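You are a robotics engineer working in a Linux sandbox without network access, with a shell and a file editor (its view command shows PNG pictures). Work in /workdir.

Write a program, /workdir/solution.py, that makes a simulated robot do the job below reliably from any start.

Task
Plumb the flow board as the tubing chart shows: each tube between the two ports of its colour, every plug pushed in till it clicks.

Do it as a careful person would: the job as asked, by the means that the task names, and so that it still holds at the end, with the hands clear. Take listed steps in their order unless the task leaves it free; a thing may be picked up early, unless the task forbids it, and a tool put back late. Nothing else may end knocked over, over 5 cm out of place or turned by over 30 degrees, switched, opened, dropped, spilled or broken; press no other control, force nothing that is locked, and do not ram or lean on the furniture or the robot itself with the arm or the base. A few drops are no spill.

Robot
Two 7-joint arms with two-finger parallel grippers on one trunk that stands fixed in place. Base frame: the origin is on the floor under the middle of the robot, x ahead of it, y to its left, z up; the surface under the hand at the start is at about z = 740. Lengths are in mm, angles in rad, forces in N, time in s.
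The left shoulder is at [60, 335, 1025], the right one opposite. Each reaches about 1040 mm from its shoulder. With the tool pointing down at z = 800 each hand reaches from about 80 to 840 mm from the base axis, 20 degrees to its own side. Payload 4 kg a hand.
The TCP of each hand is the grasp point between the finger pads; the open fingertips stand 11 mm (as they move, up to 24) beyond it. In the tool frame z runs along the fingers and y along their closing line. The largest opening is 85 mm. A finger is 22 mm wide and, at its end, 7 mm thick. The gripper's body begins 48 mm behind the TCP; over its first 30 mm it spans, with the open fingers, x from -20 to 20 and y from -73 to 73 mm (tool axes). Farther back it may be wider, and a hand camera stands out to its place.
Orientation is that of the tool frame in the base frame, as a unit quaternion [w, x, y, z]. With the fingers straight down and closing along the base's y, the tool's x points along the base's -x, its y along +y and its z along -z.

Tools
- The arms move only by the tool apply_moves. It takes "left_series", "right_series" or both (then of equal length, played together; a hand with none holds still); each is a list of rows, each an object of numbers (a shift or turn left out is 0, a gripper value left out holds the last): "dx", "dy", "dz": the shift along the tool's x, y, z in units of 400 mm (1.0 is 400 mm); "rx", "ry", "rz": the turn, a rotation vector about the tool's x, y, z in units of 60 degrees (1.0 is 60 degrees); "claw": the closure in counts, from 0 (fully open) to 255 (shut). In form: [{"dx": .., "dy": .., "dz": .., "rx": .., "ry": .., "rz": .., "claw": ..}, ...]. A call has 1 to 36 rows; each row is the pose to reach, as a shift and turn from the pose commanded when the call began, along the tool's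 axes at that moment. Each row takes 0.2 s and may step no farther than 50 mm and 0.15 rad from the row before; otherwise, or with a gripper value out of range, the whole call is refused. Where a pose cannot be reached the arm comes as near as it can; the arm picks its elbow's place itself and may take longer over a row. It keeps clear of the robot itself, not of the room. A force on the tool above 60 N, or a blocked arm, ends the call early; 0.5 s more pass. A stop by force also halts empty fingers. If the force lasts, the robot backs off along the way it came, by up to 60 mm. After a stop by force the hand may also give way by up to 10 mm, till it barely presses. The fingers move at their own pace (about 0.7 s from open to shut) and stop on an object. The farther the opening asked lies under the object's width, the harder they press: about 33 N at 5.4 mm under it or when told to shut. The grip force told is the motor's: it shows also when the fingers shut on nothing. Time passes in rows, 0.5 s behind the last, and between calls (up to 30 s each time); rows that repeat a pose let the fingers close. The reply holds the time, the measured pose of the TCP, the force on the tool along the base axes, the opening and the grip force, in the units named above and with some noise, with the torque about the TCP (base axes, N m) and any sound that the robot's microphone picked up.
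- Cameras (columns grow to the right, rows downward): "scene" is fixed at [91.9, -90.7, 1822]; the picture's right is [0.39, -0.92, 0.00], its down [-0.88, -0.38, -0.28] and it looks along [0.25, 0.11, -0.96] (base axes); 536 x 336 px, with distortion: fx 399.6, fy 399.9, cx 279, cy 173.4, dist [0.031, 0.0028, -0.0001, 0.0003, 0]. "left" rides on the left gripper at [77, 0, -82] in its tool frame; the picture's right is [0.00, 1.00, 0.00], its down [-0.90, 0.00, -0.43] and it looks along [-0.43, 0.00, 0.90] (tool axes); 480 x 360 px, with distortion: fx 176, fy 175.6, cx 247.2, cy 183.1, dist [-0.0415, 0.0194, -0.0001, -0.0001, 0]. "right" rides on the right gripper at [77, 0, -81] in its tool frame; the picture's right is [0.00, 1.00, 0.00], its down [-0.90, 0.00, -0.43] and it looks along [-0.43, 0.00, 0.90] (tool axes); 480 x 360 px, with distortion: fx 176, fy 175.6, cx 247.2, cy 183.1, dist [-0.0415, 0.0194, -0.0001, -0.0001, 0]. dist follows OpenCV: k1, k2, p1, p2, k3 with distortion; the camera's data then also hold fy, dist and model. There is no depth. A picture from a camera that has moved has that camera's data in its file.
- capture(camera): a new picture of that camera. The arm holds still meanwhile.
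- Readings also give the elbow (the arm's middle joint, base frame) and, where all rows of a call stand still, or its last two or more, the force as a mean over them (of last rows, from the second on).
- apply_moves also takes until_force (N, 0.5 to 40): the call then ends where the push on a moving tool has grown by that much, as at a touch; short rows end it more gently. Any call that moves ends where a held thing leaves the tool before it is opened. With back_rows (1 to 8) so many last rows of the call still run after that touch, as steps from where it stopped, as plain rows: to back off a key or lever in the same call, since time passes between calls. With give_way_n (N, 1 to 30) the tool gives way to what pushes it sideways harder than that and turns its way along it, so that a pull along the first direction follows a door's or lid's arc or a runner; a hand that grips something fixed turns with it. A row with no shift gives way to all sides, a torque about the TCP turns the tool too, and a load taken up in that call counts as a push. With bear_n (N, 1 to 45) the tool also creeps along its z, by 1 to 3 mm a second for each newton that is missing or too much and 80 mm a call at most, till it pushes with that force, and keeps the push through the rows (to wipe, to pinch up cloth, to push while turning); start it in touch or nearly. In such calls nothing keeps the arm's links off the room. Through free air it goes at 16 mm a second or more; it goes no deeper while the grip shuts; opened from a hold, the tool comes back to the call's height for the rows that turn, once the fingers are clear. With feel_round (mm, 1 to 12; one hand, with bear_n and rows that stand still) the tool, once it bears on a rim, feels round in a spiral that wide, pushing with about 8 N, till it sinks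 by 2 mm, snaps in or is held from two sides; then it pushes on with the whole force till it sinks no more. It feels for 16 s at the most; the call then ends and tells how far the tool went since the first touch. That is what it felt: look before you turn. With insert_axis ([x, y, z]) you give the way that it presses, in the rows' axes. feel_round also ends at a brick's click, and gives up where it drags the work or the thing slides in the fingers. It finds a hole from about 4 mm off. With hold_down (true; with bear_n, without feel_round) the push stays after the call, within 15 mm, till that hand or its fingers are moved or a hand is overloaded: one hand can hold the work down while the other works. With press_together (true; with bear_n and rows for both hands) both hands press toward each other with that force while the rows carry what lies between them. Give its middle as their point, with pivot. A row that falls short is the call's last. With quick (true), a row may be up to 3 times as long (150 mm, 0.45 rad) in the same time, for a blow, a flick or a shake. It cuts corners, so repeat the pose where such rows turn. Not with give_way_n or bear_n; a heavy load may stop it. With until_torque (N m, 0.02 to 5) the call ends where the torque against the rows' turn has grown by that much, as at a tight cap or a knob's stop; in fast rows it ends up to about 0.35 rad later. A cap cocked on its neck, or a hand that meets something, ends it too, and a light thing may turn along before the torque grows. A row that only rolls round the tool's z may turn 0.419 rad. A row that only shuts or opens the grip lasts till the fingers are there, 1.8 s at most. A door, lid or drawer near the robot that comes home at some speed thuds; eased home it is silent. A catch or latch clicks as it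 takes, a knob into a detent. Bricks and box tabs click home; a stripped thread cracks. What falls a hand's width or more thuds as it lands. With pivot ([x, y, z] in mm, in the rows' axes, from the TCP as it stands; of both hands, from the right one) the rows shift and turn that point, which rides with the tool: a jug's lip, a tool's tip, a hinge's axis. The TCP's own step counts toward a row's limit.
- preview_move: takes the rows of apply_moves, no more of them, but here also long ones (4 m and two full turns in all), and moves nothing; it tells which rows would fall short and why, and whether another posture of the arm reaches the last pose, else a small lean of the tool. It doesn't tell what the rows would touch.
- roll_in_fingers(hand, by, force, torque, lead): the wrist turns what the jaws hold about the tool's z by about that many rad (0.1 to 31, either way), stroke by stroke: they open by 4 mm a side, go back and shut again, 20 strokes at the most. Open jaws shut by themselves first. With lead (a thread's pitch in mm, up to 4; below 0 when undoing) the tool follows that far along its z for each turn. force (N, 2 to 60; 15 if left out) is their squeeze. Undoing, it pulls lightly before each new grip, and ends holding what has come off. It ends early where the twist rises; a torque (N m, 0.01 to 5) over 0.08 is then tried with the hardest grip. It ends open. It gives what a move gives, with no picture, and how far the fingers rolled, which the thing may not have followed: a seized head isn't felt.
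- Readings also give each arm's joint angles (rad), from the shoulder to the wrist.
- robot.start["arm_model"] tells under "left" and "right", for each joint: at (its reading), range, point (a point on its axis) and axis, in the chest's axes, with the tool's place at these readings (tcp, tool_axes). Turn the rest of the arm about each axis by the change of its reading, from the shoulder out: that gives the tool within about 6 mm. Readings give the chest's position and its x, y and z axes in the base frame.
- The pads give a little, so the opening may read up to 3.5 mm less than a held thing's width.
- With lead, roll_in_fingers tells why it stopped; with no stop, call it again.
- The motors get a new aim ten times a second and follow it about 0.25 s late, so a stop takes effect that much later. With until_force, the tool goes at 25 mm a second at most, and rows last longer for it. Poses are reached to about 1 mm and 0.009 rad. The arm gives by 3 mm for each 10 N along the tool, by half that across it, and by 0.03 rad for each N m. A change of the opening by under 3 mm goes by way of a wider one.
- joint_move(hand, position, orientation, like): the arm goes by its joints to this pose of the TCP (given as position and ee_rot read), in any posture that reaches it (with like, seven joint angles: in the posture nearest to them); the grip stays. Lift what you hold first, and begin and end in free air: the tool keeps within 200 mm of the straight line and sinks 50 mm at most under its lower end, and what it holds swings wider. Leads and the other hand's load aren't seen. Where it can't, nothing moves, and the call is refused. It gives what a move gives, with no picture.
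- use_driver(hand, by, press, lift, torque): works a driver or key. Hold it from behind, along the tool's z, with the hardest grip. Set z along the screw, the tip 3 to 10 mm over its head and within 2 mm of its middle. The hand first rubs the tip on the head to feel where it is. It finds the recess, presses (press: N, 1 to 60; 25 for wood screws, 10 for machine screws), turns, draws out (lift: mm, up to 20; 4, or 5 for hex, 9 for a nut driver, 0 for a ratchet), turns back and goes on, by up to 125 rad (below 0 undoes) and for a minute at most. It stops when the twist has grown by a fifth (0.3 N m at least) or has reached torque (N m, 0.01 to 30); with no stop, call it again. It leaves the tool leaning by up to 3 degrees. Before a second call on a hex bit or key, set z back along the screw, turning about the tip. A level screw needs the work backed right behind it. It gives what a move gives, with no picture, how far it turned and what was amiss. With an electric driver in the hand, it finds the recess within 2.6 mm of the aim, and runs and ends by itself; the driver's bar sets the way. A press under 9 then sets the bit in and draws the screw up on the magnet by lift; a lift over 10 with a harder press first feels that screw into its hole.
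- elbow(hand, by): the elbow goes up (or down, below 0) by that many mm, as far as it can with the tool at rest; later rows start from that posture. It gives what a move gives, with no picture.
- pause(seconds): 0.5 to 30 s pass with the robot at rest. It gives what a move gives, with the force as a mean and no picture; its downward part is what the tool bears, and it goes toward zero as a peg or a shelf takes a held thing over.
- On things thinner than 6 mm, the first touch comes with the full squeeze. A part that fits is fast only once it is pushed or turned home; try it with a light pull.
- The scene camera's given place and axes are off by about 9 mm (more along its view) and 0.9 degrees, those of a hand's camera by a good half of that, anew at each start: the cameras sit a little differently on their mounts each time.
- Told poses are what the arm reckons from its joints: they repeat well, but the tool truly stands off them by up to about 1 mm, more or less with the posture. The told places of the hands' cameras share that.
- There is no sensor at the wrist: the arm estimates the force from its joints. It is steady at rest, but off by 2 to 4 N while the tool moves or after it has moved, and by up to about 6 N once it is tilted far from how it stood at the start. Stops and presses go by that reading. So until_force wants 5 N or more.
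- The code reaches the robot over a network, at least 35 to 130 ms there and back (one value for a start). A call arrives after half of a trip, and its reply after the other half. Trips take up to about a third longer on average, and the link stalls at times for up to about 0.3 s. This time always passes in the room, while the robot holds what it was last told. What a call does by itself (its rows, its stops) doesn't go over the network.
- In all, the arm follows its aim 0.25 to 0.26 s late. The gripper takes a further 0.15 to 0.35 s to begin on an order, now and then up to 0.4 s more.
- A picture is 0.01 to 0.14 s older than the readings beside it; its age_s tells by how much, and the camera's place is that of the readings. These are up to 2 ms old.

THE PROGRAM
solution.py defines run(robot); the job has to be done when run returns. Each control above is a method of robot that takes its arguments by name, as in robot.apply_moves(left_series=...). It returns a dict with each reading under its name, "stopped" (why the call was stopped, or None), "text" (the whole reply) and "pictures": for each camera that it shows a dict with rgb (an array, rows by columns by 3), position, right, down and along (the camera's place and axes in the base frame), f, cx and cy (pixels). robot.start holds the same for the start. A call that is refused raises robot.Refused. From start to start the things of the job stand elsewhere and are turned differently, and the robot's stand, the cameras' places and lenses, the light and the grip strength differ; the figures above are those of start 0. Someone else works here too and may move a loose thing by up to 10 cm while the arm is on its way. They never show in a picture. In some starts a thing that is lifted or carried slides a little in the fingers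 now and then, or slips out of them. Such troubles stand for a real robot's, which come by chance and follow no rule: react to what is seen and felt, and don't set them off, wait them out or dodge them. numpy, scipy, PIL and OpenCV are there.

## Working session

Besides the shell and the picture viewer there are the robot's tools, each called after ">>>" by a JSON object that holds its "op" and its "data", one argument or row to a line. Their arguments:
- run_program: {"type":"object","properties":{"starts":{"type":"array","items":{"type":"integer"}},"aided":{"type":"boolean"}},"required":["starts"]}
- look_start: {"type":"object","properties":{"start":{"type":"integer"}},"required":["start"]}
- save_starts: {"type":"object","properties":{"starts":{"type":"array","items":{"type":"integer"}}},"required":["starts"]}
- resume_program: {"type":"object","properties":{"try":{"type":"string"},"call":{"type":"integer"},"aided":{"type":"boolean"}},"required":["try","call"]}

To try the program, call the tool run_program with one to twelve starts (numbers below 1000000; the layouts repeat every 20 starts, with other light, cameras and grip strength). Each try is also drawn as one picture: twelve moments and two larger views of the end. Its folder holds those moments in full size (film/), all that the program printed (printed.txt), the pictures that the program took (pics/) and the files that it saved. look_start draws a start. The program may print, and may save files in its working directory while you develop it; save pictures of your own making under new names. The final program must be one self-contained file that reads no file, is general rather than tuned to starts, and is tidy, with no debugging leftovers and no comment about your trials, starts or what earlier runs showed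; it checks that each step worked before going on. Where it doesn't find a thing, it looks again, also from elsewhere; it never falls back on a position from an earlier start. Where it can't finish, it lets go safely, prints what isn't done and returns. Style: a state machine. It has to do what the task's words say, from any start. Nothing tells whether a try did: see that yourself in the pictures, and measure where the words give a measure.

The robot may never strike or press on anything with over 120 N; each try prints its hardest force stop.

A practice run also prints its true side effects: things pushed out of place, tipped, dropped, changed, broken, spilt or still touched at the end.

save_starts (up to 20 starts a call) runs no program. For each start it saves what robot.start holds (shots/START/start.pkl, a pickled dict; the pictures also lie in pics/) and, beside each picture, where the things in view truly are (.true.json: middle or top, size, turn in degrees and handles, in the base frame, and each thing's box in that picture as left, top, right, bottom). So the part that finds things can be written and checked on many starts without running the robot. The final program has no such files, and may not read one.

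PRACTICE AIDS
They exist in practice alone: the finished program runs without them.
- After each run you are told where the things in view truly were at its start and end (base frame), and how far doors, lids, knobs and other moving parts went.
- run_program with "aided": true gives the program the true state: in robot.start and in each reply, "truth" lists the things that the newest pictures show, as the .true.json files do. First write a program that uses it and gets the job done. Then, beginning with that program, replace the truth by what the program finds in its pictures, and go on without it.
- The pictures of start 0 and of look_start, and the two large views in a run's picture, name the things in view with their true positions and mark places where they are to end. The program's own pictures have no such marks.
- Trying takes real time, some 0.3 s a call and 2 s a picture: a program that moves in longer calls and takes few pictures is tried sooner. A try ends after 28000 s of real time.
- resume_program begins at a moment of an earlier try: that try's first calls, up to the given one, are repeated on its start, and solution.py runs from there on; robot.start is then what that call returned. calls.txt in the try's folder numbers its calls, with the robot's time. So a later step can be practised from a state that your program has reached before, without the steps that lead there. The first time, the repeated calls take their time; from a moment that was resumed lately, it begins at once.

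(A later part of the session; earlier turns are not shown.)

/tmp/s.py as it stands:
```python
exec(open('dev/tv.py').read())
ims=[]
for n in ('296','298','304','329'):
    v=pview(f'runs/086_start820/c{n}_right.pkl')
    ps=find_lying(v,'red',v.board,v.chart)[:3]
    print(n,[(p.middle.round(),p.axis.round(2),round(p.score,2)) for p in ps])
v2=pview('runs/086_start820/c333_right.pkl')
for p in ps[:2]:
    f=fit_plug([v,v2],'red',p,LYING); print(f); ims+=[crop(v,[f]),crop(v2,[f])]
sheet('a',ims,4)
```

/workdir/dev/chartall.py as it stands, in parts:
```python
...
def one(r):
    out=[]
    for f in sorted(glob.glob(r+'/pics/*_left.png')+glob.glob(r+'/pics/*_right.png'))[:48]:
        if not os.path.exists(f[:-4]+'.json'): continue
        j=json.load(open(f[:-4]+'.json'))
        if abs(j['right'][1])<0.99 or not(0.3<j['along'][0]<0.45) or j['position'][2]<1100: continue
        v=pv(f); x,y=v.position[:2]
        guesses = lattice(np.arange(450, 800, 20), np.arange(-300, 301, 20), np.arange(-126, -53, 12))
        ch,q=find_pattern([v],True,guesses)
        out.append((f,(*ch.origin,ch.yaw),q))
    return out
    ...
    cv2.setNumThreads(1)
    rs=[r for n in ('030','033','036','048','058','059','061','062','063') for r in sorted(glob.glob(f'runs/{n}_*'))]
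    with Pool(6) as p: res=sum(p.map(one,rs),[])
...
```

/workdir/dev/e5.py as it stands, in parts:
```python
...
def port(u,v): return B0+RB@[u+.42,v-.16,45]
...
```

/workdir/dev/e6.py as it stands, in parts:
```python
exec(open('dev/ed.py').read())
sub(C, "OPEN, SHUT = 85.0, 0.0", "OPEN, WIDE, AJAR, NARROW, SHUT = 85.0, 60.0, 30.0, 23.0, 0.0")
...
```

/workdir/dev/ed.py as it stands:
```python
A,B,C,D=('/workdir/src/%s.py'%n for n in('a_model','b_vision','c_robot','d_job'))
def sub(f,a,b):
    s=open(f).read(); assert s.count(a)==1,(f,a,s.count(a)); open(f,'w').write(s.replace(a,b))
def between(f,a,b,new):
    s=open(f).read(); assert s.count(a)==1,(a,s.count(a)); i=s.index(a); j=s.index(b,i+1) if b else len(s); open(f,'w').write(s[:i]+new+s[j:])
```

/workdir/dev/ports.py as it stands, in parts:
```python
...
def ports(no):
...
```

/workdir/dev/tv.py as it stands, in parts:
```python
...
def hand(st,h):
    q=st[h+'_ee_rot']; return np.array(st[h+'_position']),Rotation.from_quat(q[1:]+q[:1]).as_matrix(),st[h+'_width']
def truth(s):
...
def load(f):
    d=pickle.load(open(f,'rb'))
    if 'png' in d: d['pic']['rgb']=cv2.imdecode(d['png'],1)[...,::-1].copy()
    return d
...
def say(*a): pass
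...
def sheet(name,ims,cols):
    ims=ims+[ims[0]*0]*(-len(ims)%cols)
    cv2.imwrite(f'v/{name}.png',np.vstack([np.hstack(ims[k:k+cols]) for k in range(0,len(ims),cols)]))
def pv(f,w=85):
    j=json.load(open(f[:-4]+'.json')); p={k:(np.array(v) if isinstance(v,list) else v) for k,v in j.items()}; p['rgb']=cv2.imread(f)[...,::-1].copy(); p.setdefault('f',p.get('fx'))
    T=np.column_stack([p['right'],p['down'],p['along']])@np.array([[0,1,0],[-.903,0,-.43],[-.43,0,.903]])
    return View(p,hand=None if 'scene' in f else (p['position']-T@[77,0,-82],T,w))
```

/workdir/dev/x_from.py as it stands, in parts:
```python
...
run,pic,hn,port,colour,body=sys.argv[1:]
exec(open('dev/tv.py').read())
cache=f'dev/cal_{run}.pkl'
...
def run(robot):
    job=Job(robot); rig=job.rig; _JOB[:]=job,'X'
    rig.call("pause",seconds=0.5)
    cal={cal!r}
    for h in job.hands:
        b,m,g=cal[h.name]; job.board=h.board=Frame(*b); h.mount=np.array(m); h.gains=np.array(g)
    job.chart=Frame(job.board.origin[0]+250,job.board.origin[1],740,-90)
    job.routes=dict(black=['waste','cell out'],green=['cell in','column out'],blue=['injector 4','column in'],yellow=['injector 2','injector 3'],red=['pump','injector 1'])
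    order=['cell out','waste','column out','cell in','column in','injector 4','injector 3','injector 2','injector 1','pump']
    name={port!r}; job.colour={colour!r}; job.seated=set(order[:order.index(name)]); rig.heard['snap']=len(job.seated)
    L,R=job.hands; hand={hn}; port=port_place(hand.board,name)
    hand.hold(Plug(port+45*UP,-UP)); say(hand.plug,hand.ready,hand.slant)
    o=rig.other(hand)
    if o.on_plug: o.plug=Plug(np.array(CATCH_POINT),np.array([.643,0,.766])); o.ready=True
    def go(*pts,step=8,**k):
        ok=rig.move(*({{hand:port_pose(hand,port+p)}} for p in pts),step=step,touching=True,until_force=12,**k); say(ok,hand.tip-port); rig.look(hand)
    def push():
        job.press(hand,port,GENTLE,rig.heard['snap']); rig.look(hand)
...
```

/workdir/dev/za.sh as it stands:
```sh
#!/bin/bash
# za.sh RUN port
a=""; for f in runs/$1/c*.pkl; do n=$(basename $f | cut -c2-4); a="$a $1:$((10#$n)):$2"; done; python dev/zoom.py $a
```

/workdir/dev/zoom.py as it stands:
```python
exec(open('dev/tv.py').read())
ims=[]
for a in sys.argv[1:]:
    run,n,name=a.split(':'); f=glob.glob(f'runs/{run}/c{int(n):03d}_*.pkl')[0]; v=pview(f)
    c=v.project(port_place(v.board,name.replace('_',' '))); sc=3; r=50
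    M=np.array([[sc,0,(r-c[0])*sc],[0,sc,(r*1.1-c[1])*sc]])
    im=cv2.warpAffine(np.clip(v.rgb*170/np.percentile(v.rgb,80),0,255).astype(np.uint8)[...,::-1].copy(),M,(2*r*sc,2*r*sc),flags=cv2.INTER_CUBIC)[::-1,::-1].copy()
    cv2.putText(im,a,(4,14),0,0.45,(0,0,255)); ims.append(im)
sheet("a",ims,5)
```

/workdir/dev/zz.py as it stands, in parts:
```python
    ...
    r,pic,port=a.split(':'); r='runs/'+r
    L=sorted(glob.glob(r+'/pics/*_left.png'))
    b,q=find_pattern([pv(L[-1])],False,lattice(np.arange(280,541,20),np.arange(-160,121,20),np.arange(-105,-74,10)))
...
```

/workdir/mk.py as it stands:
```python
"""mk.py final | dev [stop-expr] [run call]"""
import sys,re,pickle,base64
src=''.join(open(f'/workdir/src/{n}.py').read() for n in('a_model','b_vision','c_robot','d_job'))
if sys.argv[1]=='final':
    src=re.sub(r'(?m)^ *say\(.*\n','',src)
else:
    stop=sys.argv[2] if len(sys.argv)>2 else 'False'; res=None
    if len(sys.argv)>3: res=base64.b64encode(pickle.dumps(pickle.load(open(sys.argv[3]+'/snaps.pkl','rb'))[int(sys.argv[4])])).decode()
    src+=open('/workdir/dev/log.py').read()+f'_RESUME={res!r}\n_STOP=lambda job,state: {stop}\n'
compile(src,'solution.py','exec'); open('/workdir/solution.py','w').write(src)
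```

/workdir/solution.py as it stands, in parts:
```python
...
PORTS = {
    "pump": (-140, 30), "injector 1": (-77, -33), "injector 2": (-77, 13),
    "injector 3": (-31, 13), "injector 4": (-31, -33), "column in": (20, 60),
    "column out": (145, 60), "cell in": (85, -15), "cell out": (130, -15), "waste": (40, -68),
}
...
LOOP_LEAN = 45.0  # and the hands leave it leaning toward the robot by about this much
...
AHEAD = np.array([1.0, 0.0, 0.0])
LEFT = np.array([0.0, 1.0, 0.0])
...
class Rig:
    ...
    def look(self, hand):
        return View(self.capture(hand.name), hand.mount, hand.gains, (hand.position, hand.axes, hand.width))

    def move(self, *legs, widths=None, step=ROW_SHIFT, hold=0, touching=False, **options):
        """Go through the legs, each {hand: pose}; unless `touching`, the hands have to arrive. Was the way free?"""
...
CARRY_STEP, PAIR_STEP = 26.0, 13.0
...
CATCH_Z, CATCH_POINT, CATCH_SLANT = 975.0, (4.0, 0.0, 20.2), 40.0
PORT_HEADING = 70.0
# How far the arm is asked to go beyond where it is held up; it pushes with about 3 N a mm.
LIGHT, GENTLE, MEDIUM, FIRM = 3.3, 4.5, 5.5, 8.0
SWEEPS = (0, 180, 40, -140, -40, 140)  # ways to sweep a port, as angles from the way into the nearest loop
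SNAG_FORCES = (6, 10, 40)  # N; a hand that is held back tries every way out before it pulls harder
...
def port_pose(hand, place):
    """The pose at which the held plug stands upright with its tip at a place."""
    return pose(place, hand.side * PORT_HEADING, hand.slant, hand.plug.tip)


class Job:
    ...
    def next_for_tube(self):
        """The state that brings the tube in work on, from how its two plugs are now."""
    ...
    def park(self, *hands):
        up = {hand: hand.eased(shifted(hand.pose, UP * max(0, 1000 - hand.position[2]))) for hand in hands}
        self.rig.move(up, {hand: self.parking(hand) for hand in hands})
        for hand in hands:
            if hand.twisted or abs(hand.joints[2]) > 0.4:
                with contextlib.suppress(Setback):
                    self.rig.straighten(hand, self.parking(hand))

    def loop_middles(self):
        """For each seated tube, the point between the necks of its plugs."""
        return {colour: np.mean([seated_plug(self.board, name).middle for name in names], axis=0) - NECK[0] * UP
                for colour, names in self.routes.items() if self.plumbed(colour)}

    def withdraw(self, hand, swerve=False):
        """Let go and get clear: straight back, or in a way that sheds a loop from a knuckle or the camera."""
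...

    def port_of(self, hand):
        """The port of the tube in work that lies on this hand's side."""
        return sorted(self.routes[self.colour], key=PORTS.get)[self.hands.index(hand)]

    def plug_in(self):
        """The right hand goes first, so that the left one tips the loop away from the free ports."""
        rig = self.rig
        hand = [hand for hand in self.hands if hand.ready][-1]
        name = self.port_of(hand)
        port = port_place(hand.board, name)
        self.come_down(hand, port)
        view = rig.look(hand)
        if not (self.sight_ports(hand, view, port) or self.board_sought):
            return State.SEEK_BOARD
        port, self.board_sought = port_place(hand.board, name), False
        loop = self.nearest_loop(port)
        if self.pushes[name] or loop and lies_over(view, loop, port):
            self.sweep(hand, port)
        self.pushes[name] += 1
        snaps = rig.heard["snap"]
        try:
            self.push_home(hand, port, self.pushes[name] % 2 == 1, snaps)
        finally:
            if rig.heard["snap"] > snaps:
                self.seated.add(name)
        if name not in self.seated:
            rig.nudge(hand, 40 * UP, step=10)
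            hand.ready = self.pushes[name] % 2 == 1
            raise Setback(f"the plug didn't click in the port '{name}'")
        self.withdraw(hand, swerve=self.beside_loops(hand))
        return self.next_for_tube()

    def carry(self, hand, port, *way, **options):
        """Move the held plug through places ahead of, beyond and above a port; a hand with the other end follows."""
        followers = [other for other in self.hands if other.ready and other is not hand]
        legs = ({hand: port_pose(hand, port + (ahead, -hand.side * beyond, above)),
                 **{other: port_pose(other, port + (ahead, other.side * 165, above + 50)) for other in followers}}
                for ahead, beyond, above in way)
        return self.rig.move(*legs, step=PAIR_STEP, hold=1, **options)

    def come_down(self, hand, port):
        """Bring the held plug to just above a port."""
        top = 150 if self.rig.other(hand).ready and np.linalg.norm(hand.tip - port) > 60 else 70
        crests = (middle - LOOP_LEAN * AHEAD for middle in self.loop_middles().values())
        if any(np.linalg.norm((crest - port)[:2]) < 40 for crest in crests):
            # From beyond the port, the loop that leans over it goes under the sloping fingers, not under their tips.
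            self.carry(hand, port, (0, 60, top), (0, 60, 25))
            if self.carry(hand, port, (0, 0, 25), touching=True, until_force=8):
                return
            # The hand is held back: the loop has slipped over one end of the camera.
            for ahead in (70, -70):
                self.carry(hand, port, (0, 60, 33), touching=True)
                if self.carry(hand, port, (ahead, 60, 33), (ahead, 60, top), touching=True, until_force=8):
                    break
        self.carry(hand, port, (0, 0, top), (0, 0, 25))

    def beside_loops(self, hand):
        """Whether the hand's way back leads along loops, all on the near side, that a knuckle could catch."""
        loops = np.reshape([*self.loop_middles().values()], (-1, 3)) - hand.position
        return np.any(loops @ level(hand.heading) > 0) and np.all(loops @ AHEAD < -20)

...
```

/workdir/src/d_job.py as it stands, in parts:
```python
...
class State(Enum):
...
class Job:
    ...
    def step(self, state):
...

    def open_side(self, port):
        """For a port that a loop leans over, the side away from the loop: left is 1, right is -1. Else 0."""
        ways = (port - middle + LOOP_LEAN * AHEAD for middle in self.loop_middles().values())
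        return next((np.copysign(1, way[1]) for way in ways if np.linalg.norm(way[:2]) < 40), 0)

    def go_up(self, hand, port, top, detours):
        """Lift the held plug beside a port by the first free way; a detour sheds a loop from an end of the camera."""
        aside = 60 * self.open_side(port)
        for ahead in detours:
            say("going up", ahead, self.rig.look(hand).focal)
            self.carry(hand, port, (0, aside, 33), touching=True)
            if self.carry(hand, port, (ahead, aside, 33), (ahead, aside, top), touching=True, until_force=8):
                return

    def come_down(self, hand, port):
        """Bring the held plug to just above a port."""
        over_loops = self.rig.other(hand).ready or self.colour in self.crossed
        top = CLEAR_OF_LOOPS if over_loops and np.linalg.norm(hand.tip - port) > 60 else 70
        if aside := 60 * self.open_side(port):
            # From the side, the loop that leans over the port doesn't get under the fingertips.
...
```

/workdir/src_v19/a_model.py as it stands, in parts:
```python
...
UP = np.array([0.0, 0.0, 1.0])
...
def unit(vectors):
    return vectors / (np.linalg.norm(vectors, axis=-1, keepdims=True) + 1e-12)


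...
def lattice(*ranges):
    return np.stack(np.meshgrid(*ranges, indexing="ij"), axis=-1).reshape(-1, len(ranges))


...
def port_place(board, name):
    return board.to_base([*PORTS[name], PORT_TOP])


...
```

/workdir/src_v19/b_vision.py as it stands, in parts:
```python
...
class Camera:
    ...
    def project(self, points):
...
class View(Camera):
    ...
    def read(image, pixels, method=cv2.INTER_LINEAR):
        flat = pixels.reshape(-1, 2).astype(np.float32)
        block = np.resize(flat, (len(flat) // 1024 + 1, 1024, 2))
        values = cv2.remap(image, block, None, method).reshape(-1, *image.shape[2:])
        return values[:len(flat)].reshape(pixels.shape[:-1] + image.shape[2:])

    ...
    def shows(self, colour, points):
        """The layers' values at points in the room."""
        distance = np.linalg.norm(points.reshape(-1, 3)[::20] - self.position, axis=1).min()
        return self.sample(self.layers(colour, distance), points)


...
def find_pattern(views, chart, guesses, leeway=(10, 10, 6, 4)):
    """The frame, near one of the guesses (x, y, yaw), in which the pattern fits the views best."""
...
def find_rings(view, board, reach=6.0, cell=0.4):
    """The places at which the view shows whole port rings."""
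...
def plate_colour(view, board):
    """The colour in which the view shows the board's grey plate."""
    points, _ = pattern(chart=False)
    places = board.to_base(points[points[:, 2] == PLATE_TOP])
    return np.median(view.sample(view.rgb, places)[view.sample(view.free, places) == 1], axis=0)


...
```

View /workdir/v/a.png

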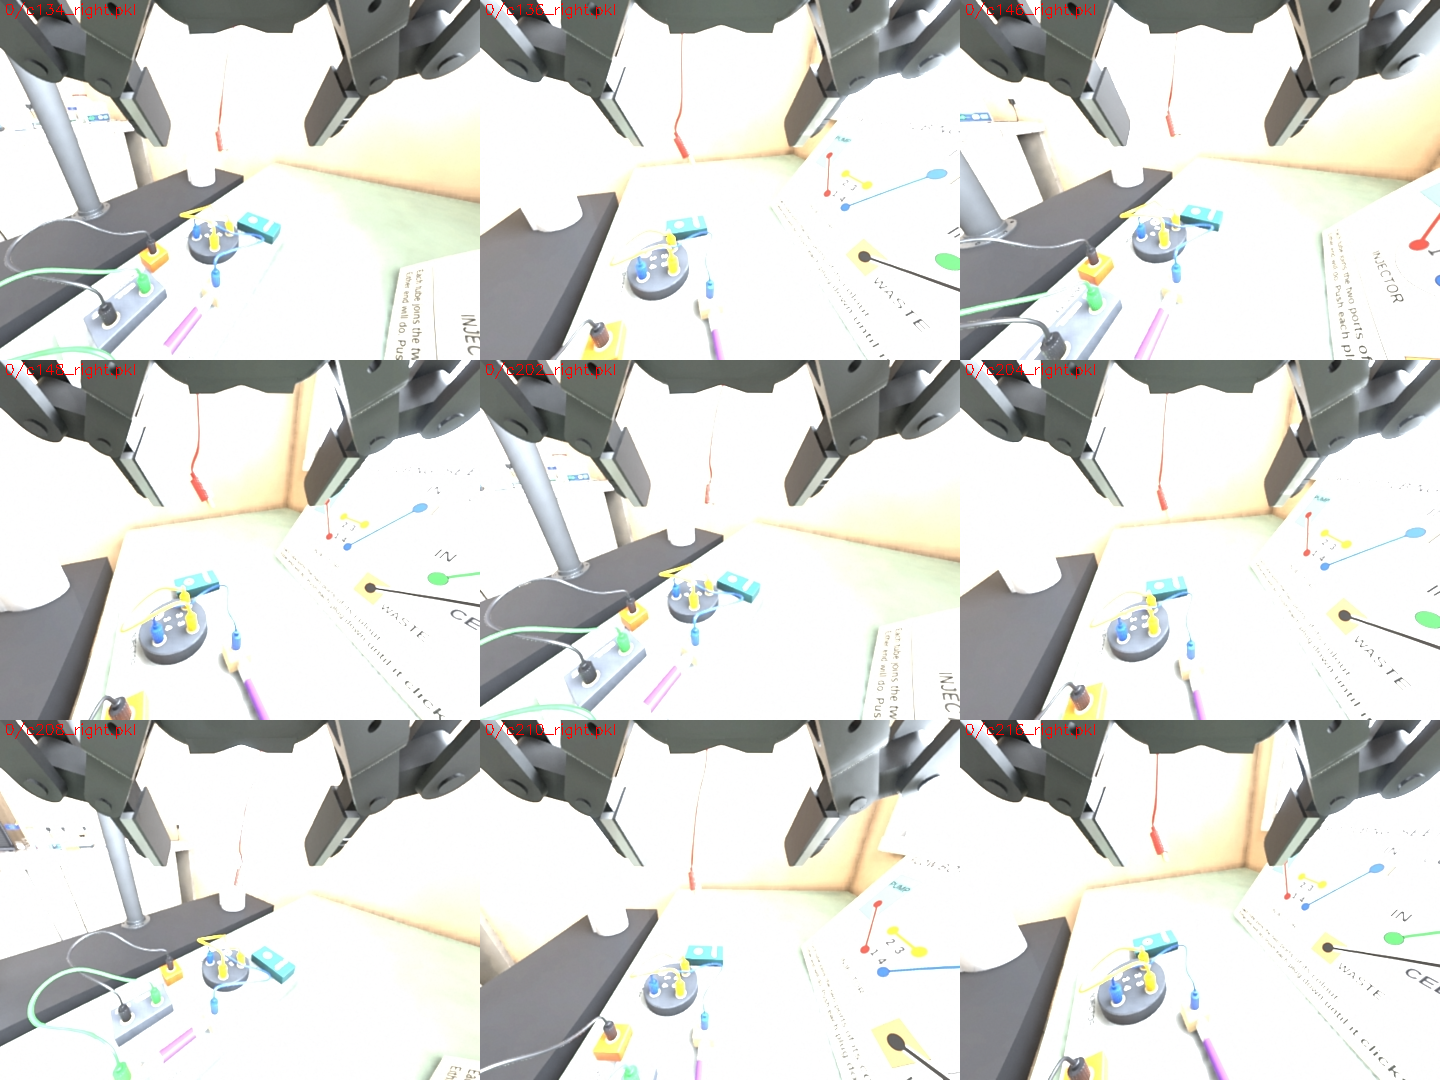

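```bash
cd /workdir && ./dev/za.sh 104_start852 injector_1; python - <<'EOF'
import cv2
im=cv2.imread('v/a.png'); cv2.imwrite('v/a.png',im[:900])
EOF
```

```text
(no output)
```

View /workdir/v/a.png

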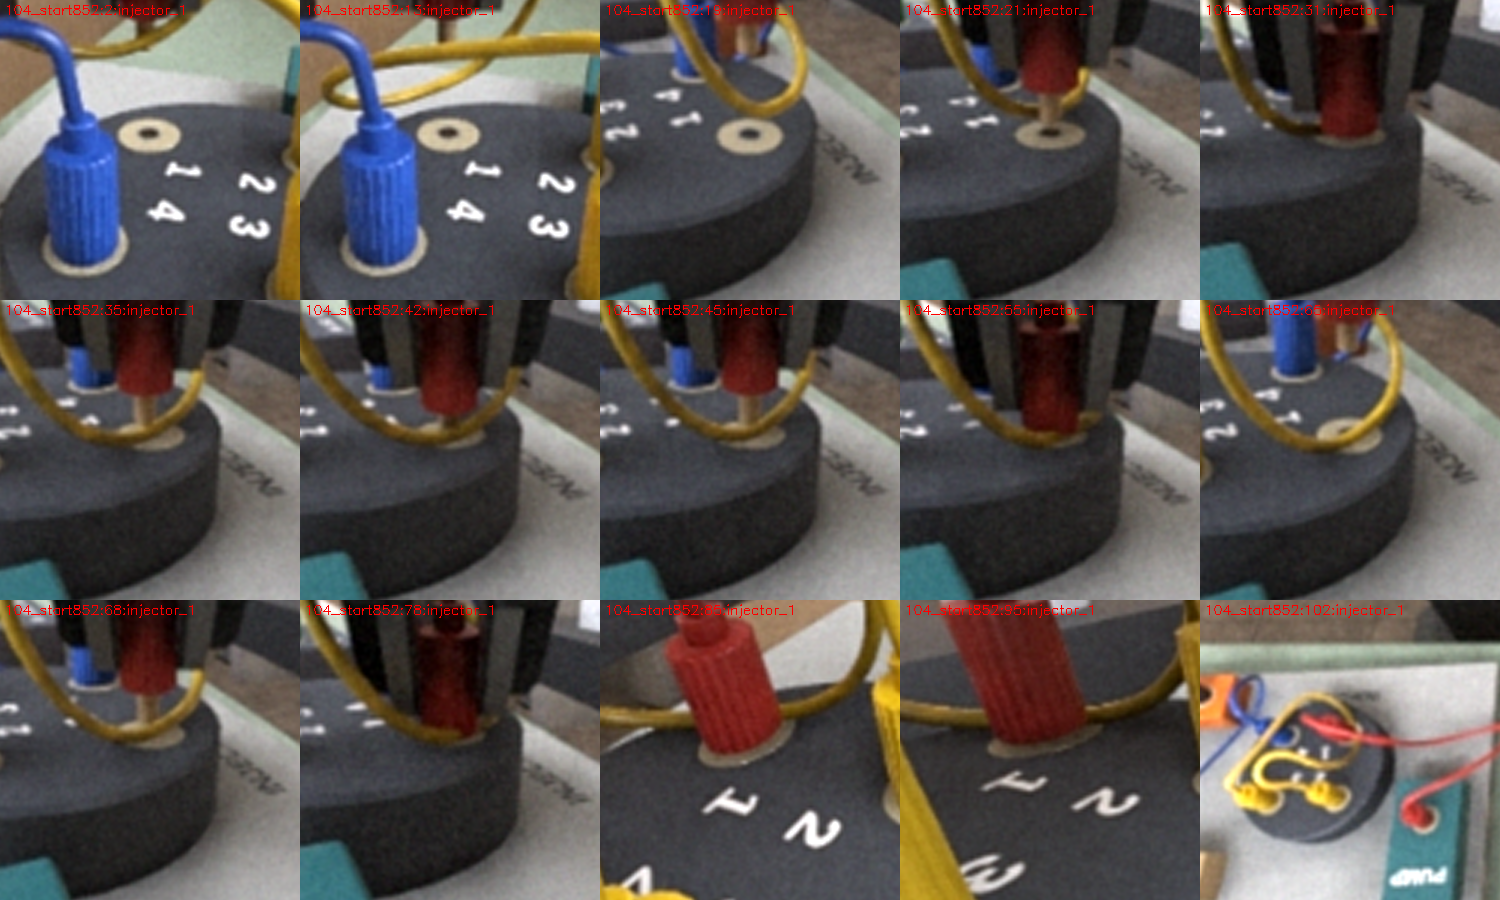

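```bash
cd /workdir && cat > dev/under.py <<'EOF'
exec(open('dev/tv.py').read())
from multiprocessing import Pool
def one(r):
    L=sorted(glob.glob(r+'/pics/*_left.png')); R=sorted(glob.glob(r+'/pics/*_right.png'))
    b,q=find_pattern([pv(L[-1])],False,lattice(np.arange(280,541,20),np.arange(-160,121,20),np.arange(-105,-74,10)))
    want=port_place(b,'injector 1')+np.array([42,-116,78])
    c=[f for f in R[10:] if np.linalg.norm(np.array(json.load(open(f[:-4]+'.json'))['position'])-want)<22]
    if not c: return None
    v=pv(c[0],14); rg=find_rings(v,b,reach=14); p=rg.get('injector 1',port_place(b,'injector 1'))
    g=plate_colour(pv(R[3]),b); v.rgb=(v.rgb*g.mean()/g).astype(np.float32)
    side=unit(np.cross(p-v.position,UP))
    s=[v.shows('yellow',p+lattice(np.arange(-5.0,6),np.arange(z,z+11.))@(side,UP))[:,0].mean() for z in (0,10,20,25)]
    c=v.project(p+25*UP); sc=1.4; S=170
    M=np.array([[sc,0,S/2-c[0]*sc],[0,sc,S/2-c[1]*sc]])
    im=cv2.warpAffine(np.clip(v.rgb*170/np.percentile(v.rgb,80),0,255).astype(np.uint8)[...,::-1].copy(),M,(S,S),flags=cv2.INTER_CUBIC)[::-1,::-1].copy()
    cv2.putText(im,r[-3:]+' '+' '.join('%d'%(100*x) for x in s),(2,S-5),0,0.45,(0,0,255)); return max(s[1:]),im
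rs=[r for n in('100','099','087','086','082') for r in sorted(glob.glob(f'runs/{n}_*'))]
with Pool(6) as P: out=[o for o in P.map(one,rs) if o]
out.sort(key=lambda o:-o[0]); sheet('a',[o[1] for o in out],9)
EOF
time python dev/under.py; cat > /tmp/b2.txt <<'EOF'
job.go_up(hand,port,150,(0,70,-70)); job.crossed.add('red')
st=State.PLUG_IN
while st is not State.CHECK:
    say(st); st=job.step(st)
EOF
python dev/x_from.py 086_start852 0 R "injector 1" red /tmp/b2.txt
```

```text
real	0m7.657s
user	0m13.889s
sys	0m0.752s
```

>>> {"op": "resume_program", "data": {
  "try": "086_start852",
  "call": 315
}}

```text
start 852: the program ran to its end; ended at 647 s after 38 calls; force stops 0; side effects: none; picture: runs/106_start852/film.png
truly, at the start (base frame, mm): red tube middle [535.0, -188.0, 743.0]; red tube plug middle [437.0, -179.0, 747.0], turned 103.0 degrees; red tube plug middle [454.0, -243.0, 747.0], turned 103.0 degrees; yellow tube middle [579.0, -250.0, 743.0]; yellow tube plug middle [627.0, -100.0, 747.0], turned -21.0 degrees; yellow tube plug middle [532.0, -401.0, 747.0], turned 156.0 degrees; blue tube middle [637.0, -306.0, 745.0]; blue tube plug middle [550.0, -267.0, 747.0], turned 84.0 degrees; blue tube plug middle [541.0, -321.0, 748.0], turned 169.0 degrees; green tube middle [640.0, 383.0, 743.0]; green tube plug middle [572.0, 453.0, 747.0], turned 62.0 degrees; green tube plug middle [543.0, 394.0, 747.0], turned 62.0 degrees; black tube middle [520.0, 263.0, 743.0]; black tube plug middle [448.0, 330.0, 747.0], turned 64.0 degrees; black tube plug middle [422.0, 269.0, 747.0], turned 65.0 degrees; flow board middle [479.0, 36.0, 762.0], turned -87.0 degrees
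truly, at the end (base frame, mm): red tube middle [457.0, 186.0, 808.0]; red tube plug middle [443.0, 112.0, 795.0], turned 94.0 degrees; red tube plug middle [502.0, 178.0, 795.0], turned -70.0 degrees; yellow tube middle [465.0, 101.0, 835.0]; yellow tube plug middle [489.0, 114.0, 795.0], turned 72.0 degrees; yellow tube plug middle [491.0, 67.0, 796.0], turned -68.0 degrees; blue tube middle [464.0, 27.0, 800.0]; blue tube plug middle [540.0, 19.0, 795.0], turned -154.0 degrees; blue tube plug middle [445.0, 65.0, 795.0], turned 58.0 degrees; green tube middle [475.0, -119.0, 851.0]; green tube plug middle [546.0, -106.0, 795.0], turned -50.0 degrees; green tube plug middle [469.0, -49.0, 795.0], turned 70.0 degrees; black tube middle [415.0, -87.0, 859.0]; black tube plug middle [413.0, -7.0, 795.0], turned 68.0 degrees; black tube plug middle [471.0, -95.0, 795.0], turned -98.0 degrees; flow board middle [479.0, 36.0, 762.0], turned -87.0 degrees
```

View /workdir/v/a.png

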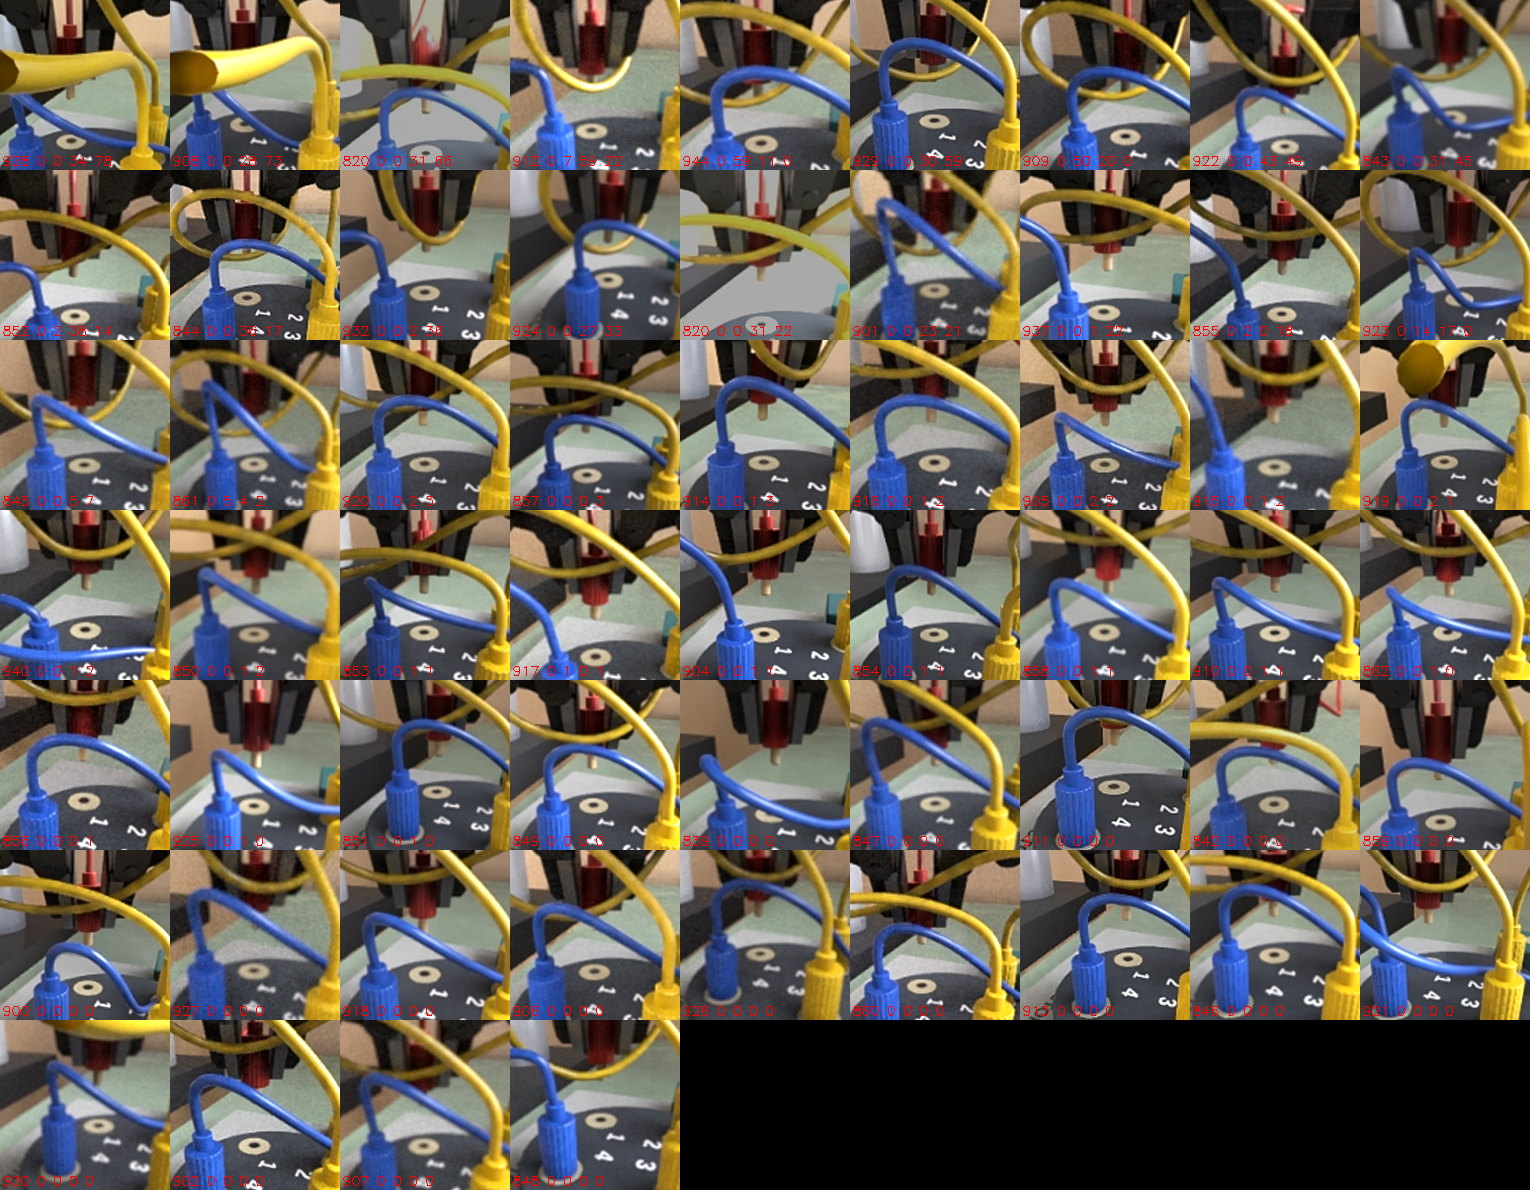

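```bash
cd /workdir && rm -rf src_trade && cp -r src src_trade && cp src_v19/*.py src/ && python - <<'EOF'
exec(open('dev/ed.py').read())
between(D, "    def port_of(self, hand):", "        name = self.port_of(hand)\n        port = port_place(hand.board, name)", '''    def open_side(self, port):
        """For a port that a loop leans over, the side away from that loop: 1 is left, -1 is right. Else 0."""
        ways = (port - (middle - LOOP_LEAN * AHEAD) for middle in self.loop_middles().values())
        return next((np.copysign(1, way[1]) for way in ways if np.linalg.norm(way[:2]) < 40), 0)

    @property
    def crossed(self):
        """Whether the hands trade ports, because the right hand would press a loop down on its own."""
        return self.open_side(port_place(self.board, max(self.routes[self.colour], key=PORTS.get))) > 0

    def port_of(self, hand):
        """This hand's port of the tube in work: the one on its side, unless the hands trade."""
        return sorted(self.routes[self.colour], key=PORTS.get, reverse=bool(self.crossed))[self.hands.index(hand)]

    def plug_in(self):
        """The right port comes first, so that the second hand tips the loop away from the free ports."""
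        rig = self.rig
        hand = max((hand for hand in self.hands if hand.ready), key=lambda hand: PORTS[self.port_of(hand)])
''')
sub(D, """        self.withdraw(hand, swerve=self.beside_loops(hand))
        return self.next_for_tube()
""", """        self.withdraw(hand, swerve=self.beside_loops(hand))
        if self.crossed:
            self.park(hand)
        return self.next_for_tube()
""")
between(D, "    def carry(self, hand, port, *way, **options):", "    def beside_loops(self, hand):", '''    def carry(self, hand, port, *way, **options):
        """Move the held plug through places ahead of, left of and above a port; a hand with the other end follows."""
        other = self.rig.other(hand)
        gap, floor = FOLLOWING[other.name]
        legs = [{hand: port_pose(hand, port + place)} for place in way]
        if other.ready:
            for leg, (ahead, aside, above) in zip(legs, way):
                leg[other] = port_pose(other, port + (ahead, aside + gap, max(above + 50, floor)))
        return self.rig.move(*legs, step=PAIR_STEP, hold=1, **options)

    def come_down(self, hand, port):
        """Bring the held plug to just above a port."""
        over_loops = self.crossed or self.rig.other(hand).ready
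        top = 150 if over_loops and np.linalg.norm(hand.tip - port) > 60 else 70
        if aside := 60 * self.open_side(port):
            # Coming in from the side, the plug pushes the loop away and doesn't carry it down.
            self.carry(hand, port, (0, aside, top), (0, aside, 25))
            if self.carry(hand, port, (0, 0, 25), touching=True, until_force=8):
                return
            # The hand is held back: the loop has slipped over one end of the camera.
            for ahead in (70, -70):
                say("noosed", ahead, self.rig.look(hand).focal)
                self.carry(hand, port, (0, aside, 33), touching=True)
                if self.carry(hand, port, (ahead, aside, 33), (ahead, aside, top), touching=True, until_force=8):
                    break
        self.carry(hand, port, (0, 0, top), (0, 0, 25))

''')
sub(D, "np.copysign(1, way[1]) for way", "1 if way @ LEFT > 0 else -1 for way")
sub(D, "reverse=bool(self.crossed)", "reverse=self.crossed")
sub(D, """PORT_HEADING = 70.0
""", """PORT_HEADING = 70.0
# How far to the left of the leading plug a hand keeps the other one, and how high above the port at least.
FOLLOWING = {"left": (165, 75), "right": (-110, 125)}
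""")
EOF
python mk.py final && awk 'length>120' solution.py; python mk.py dev "False"
```

```text
(no output)
```

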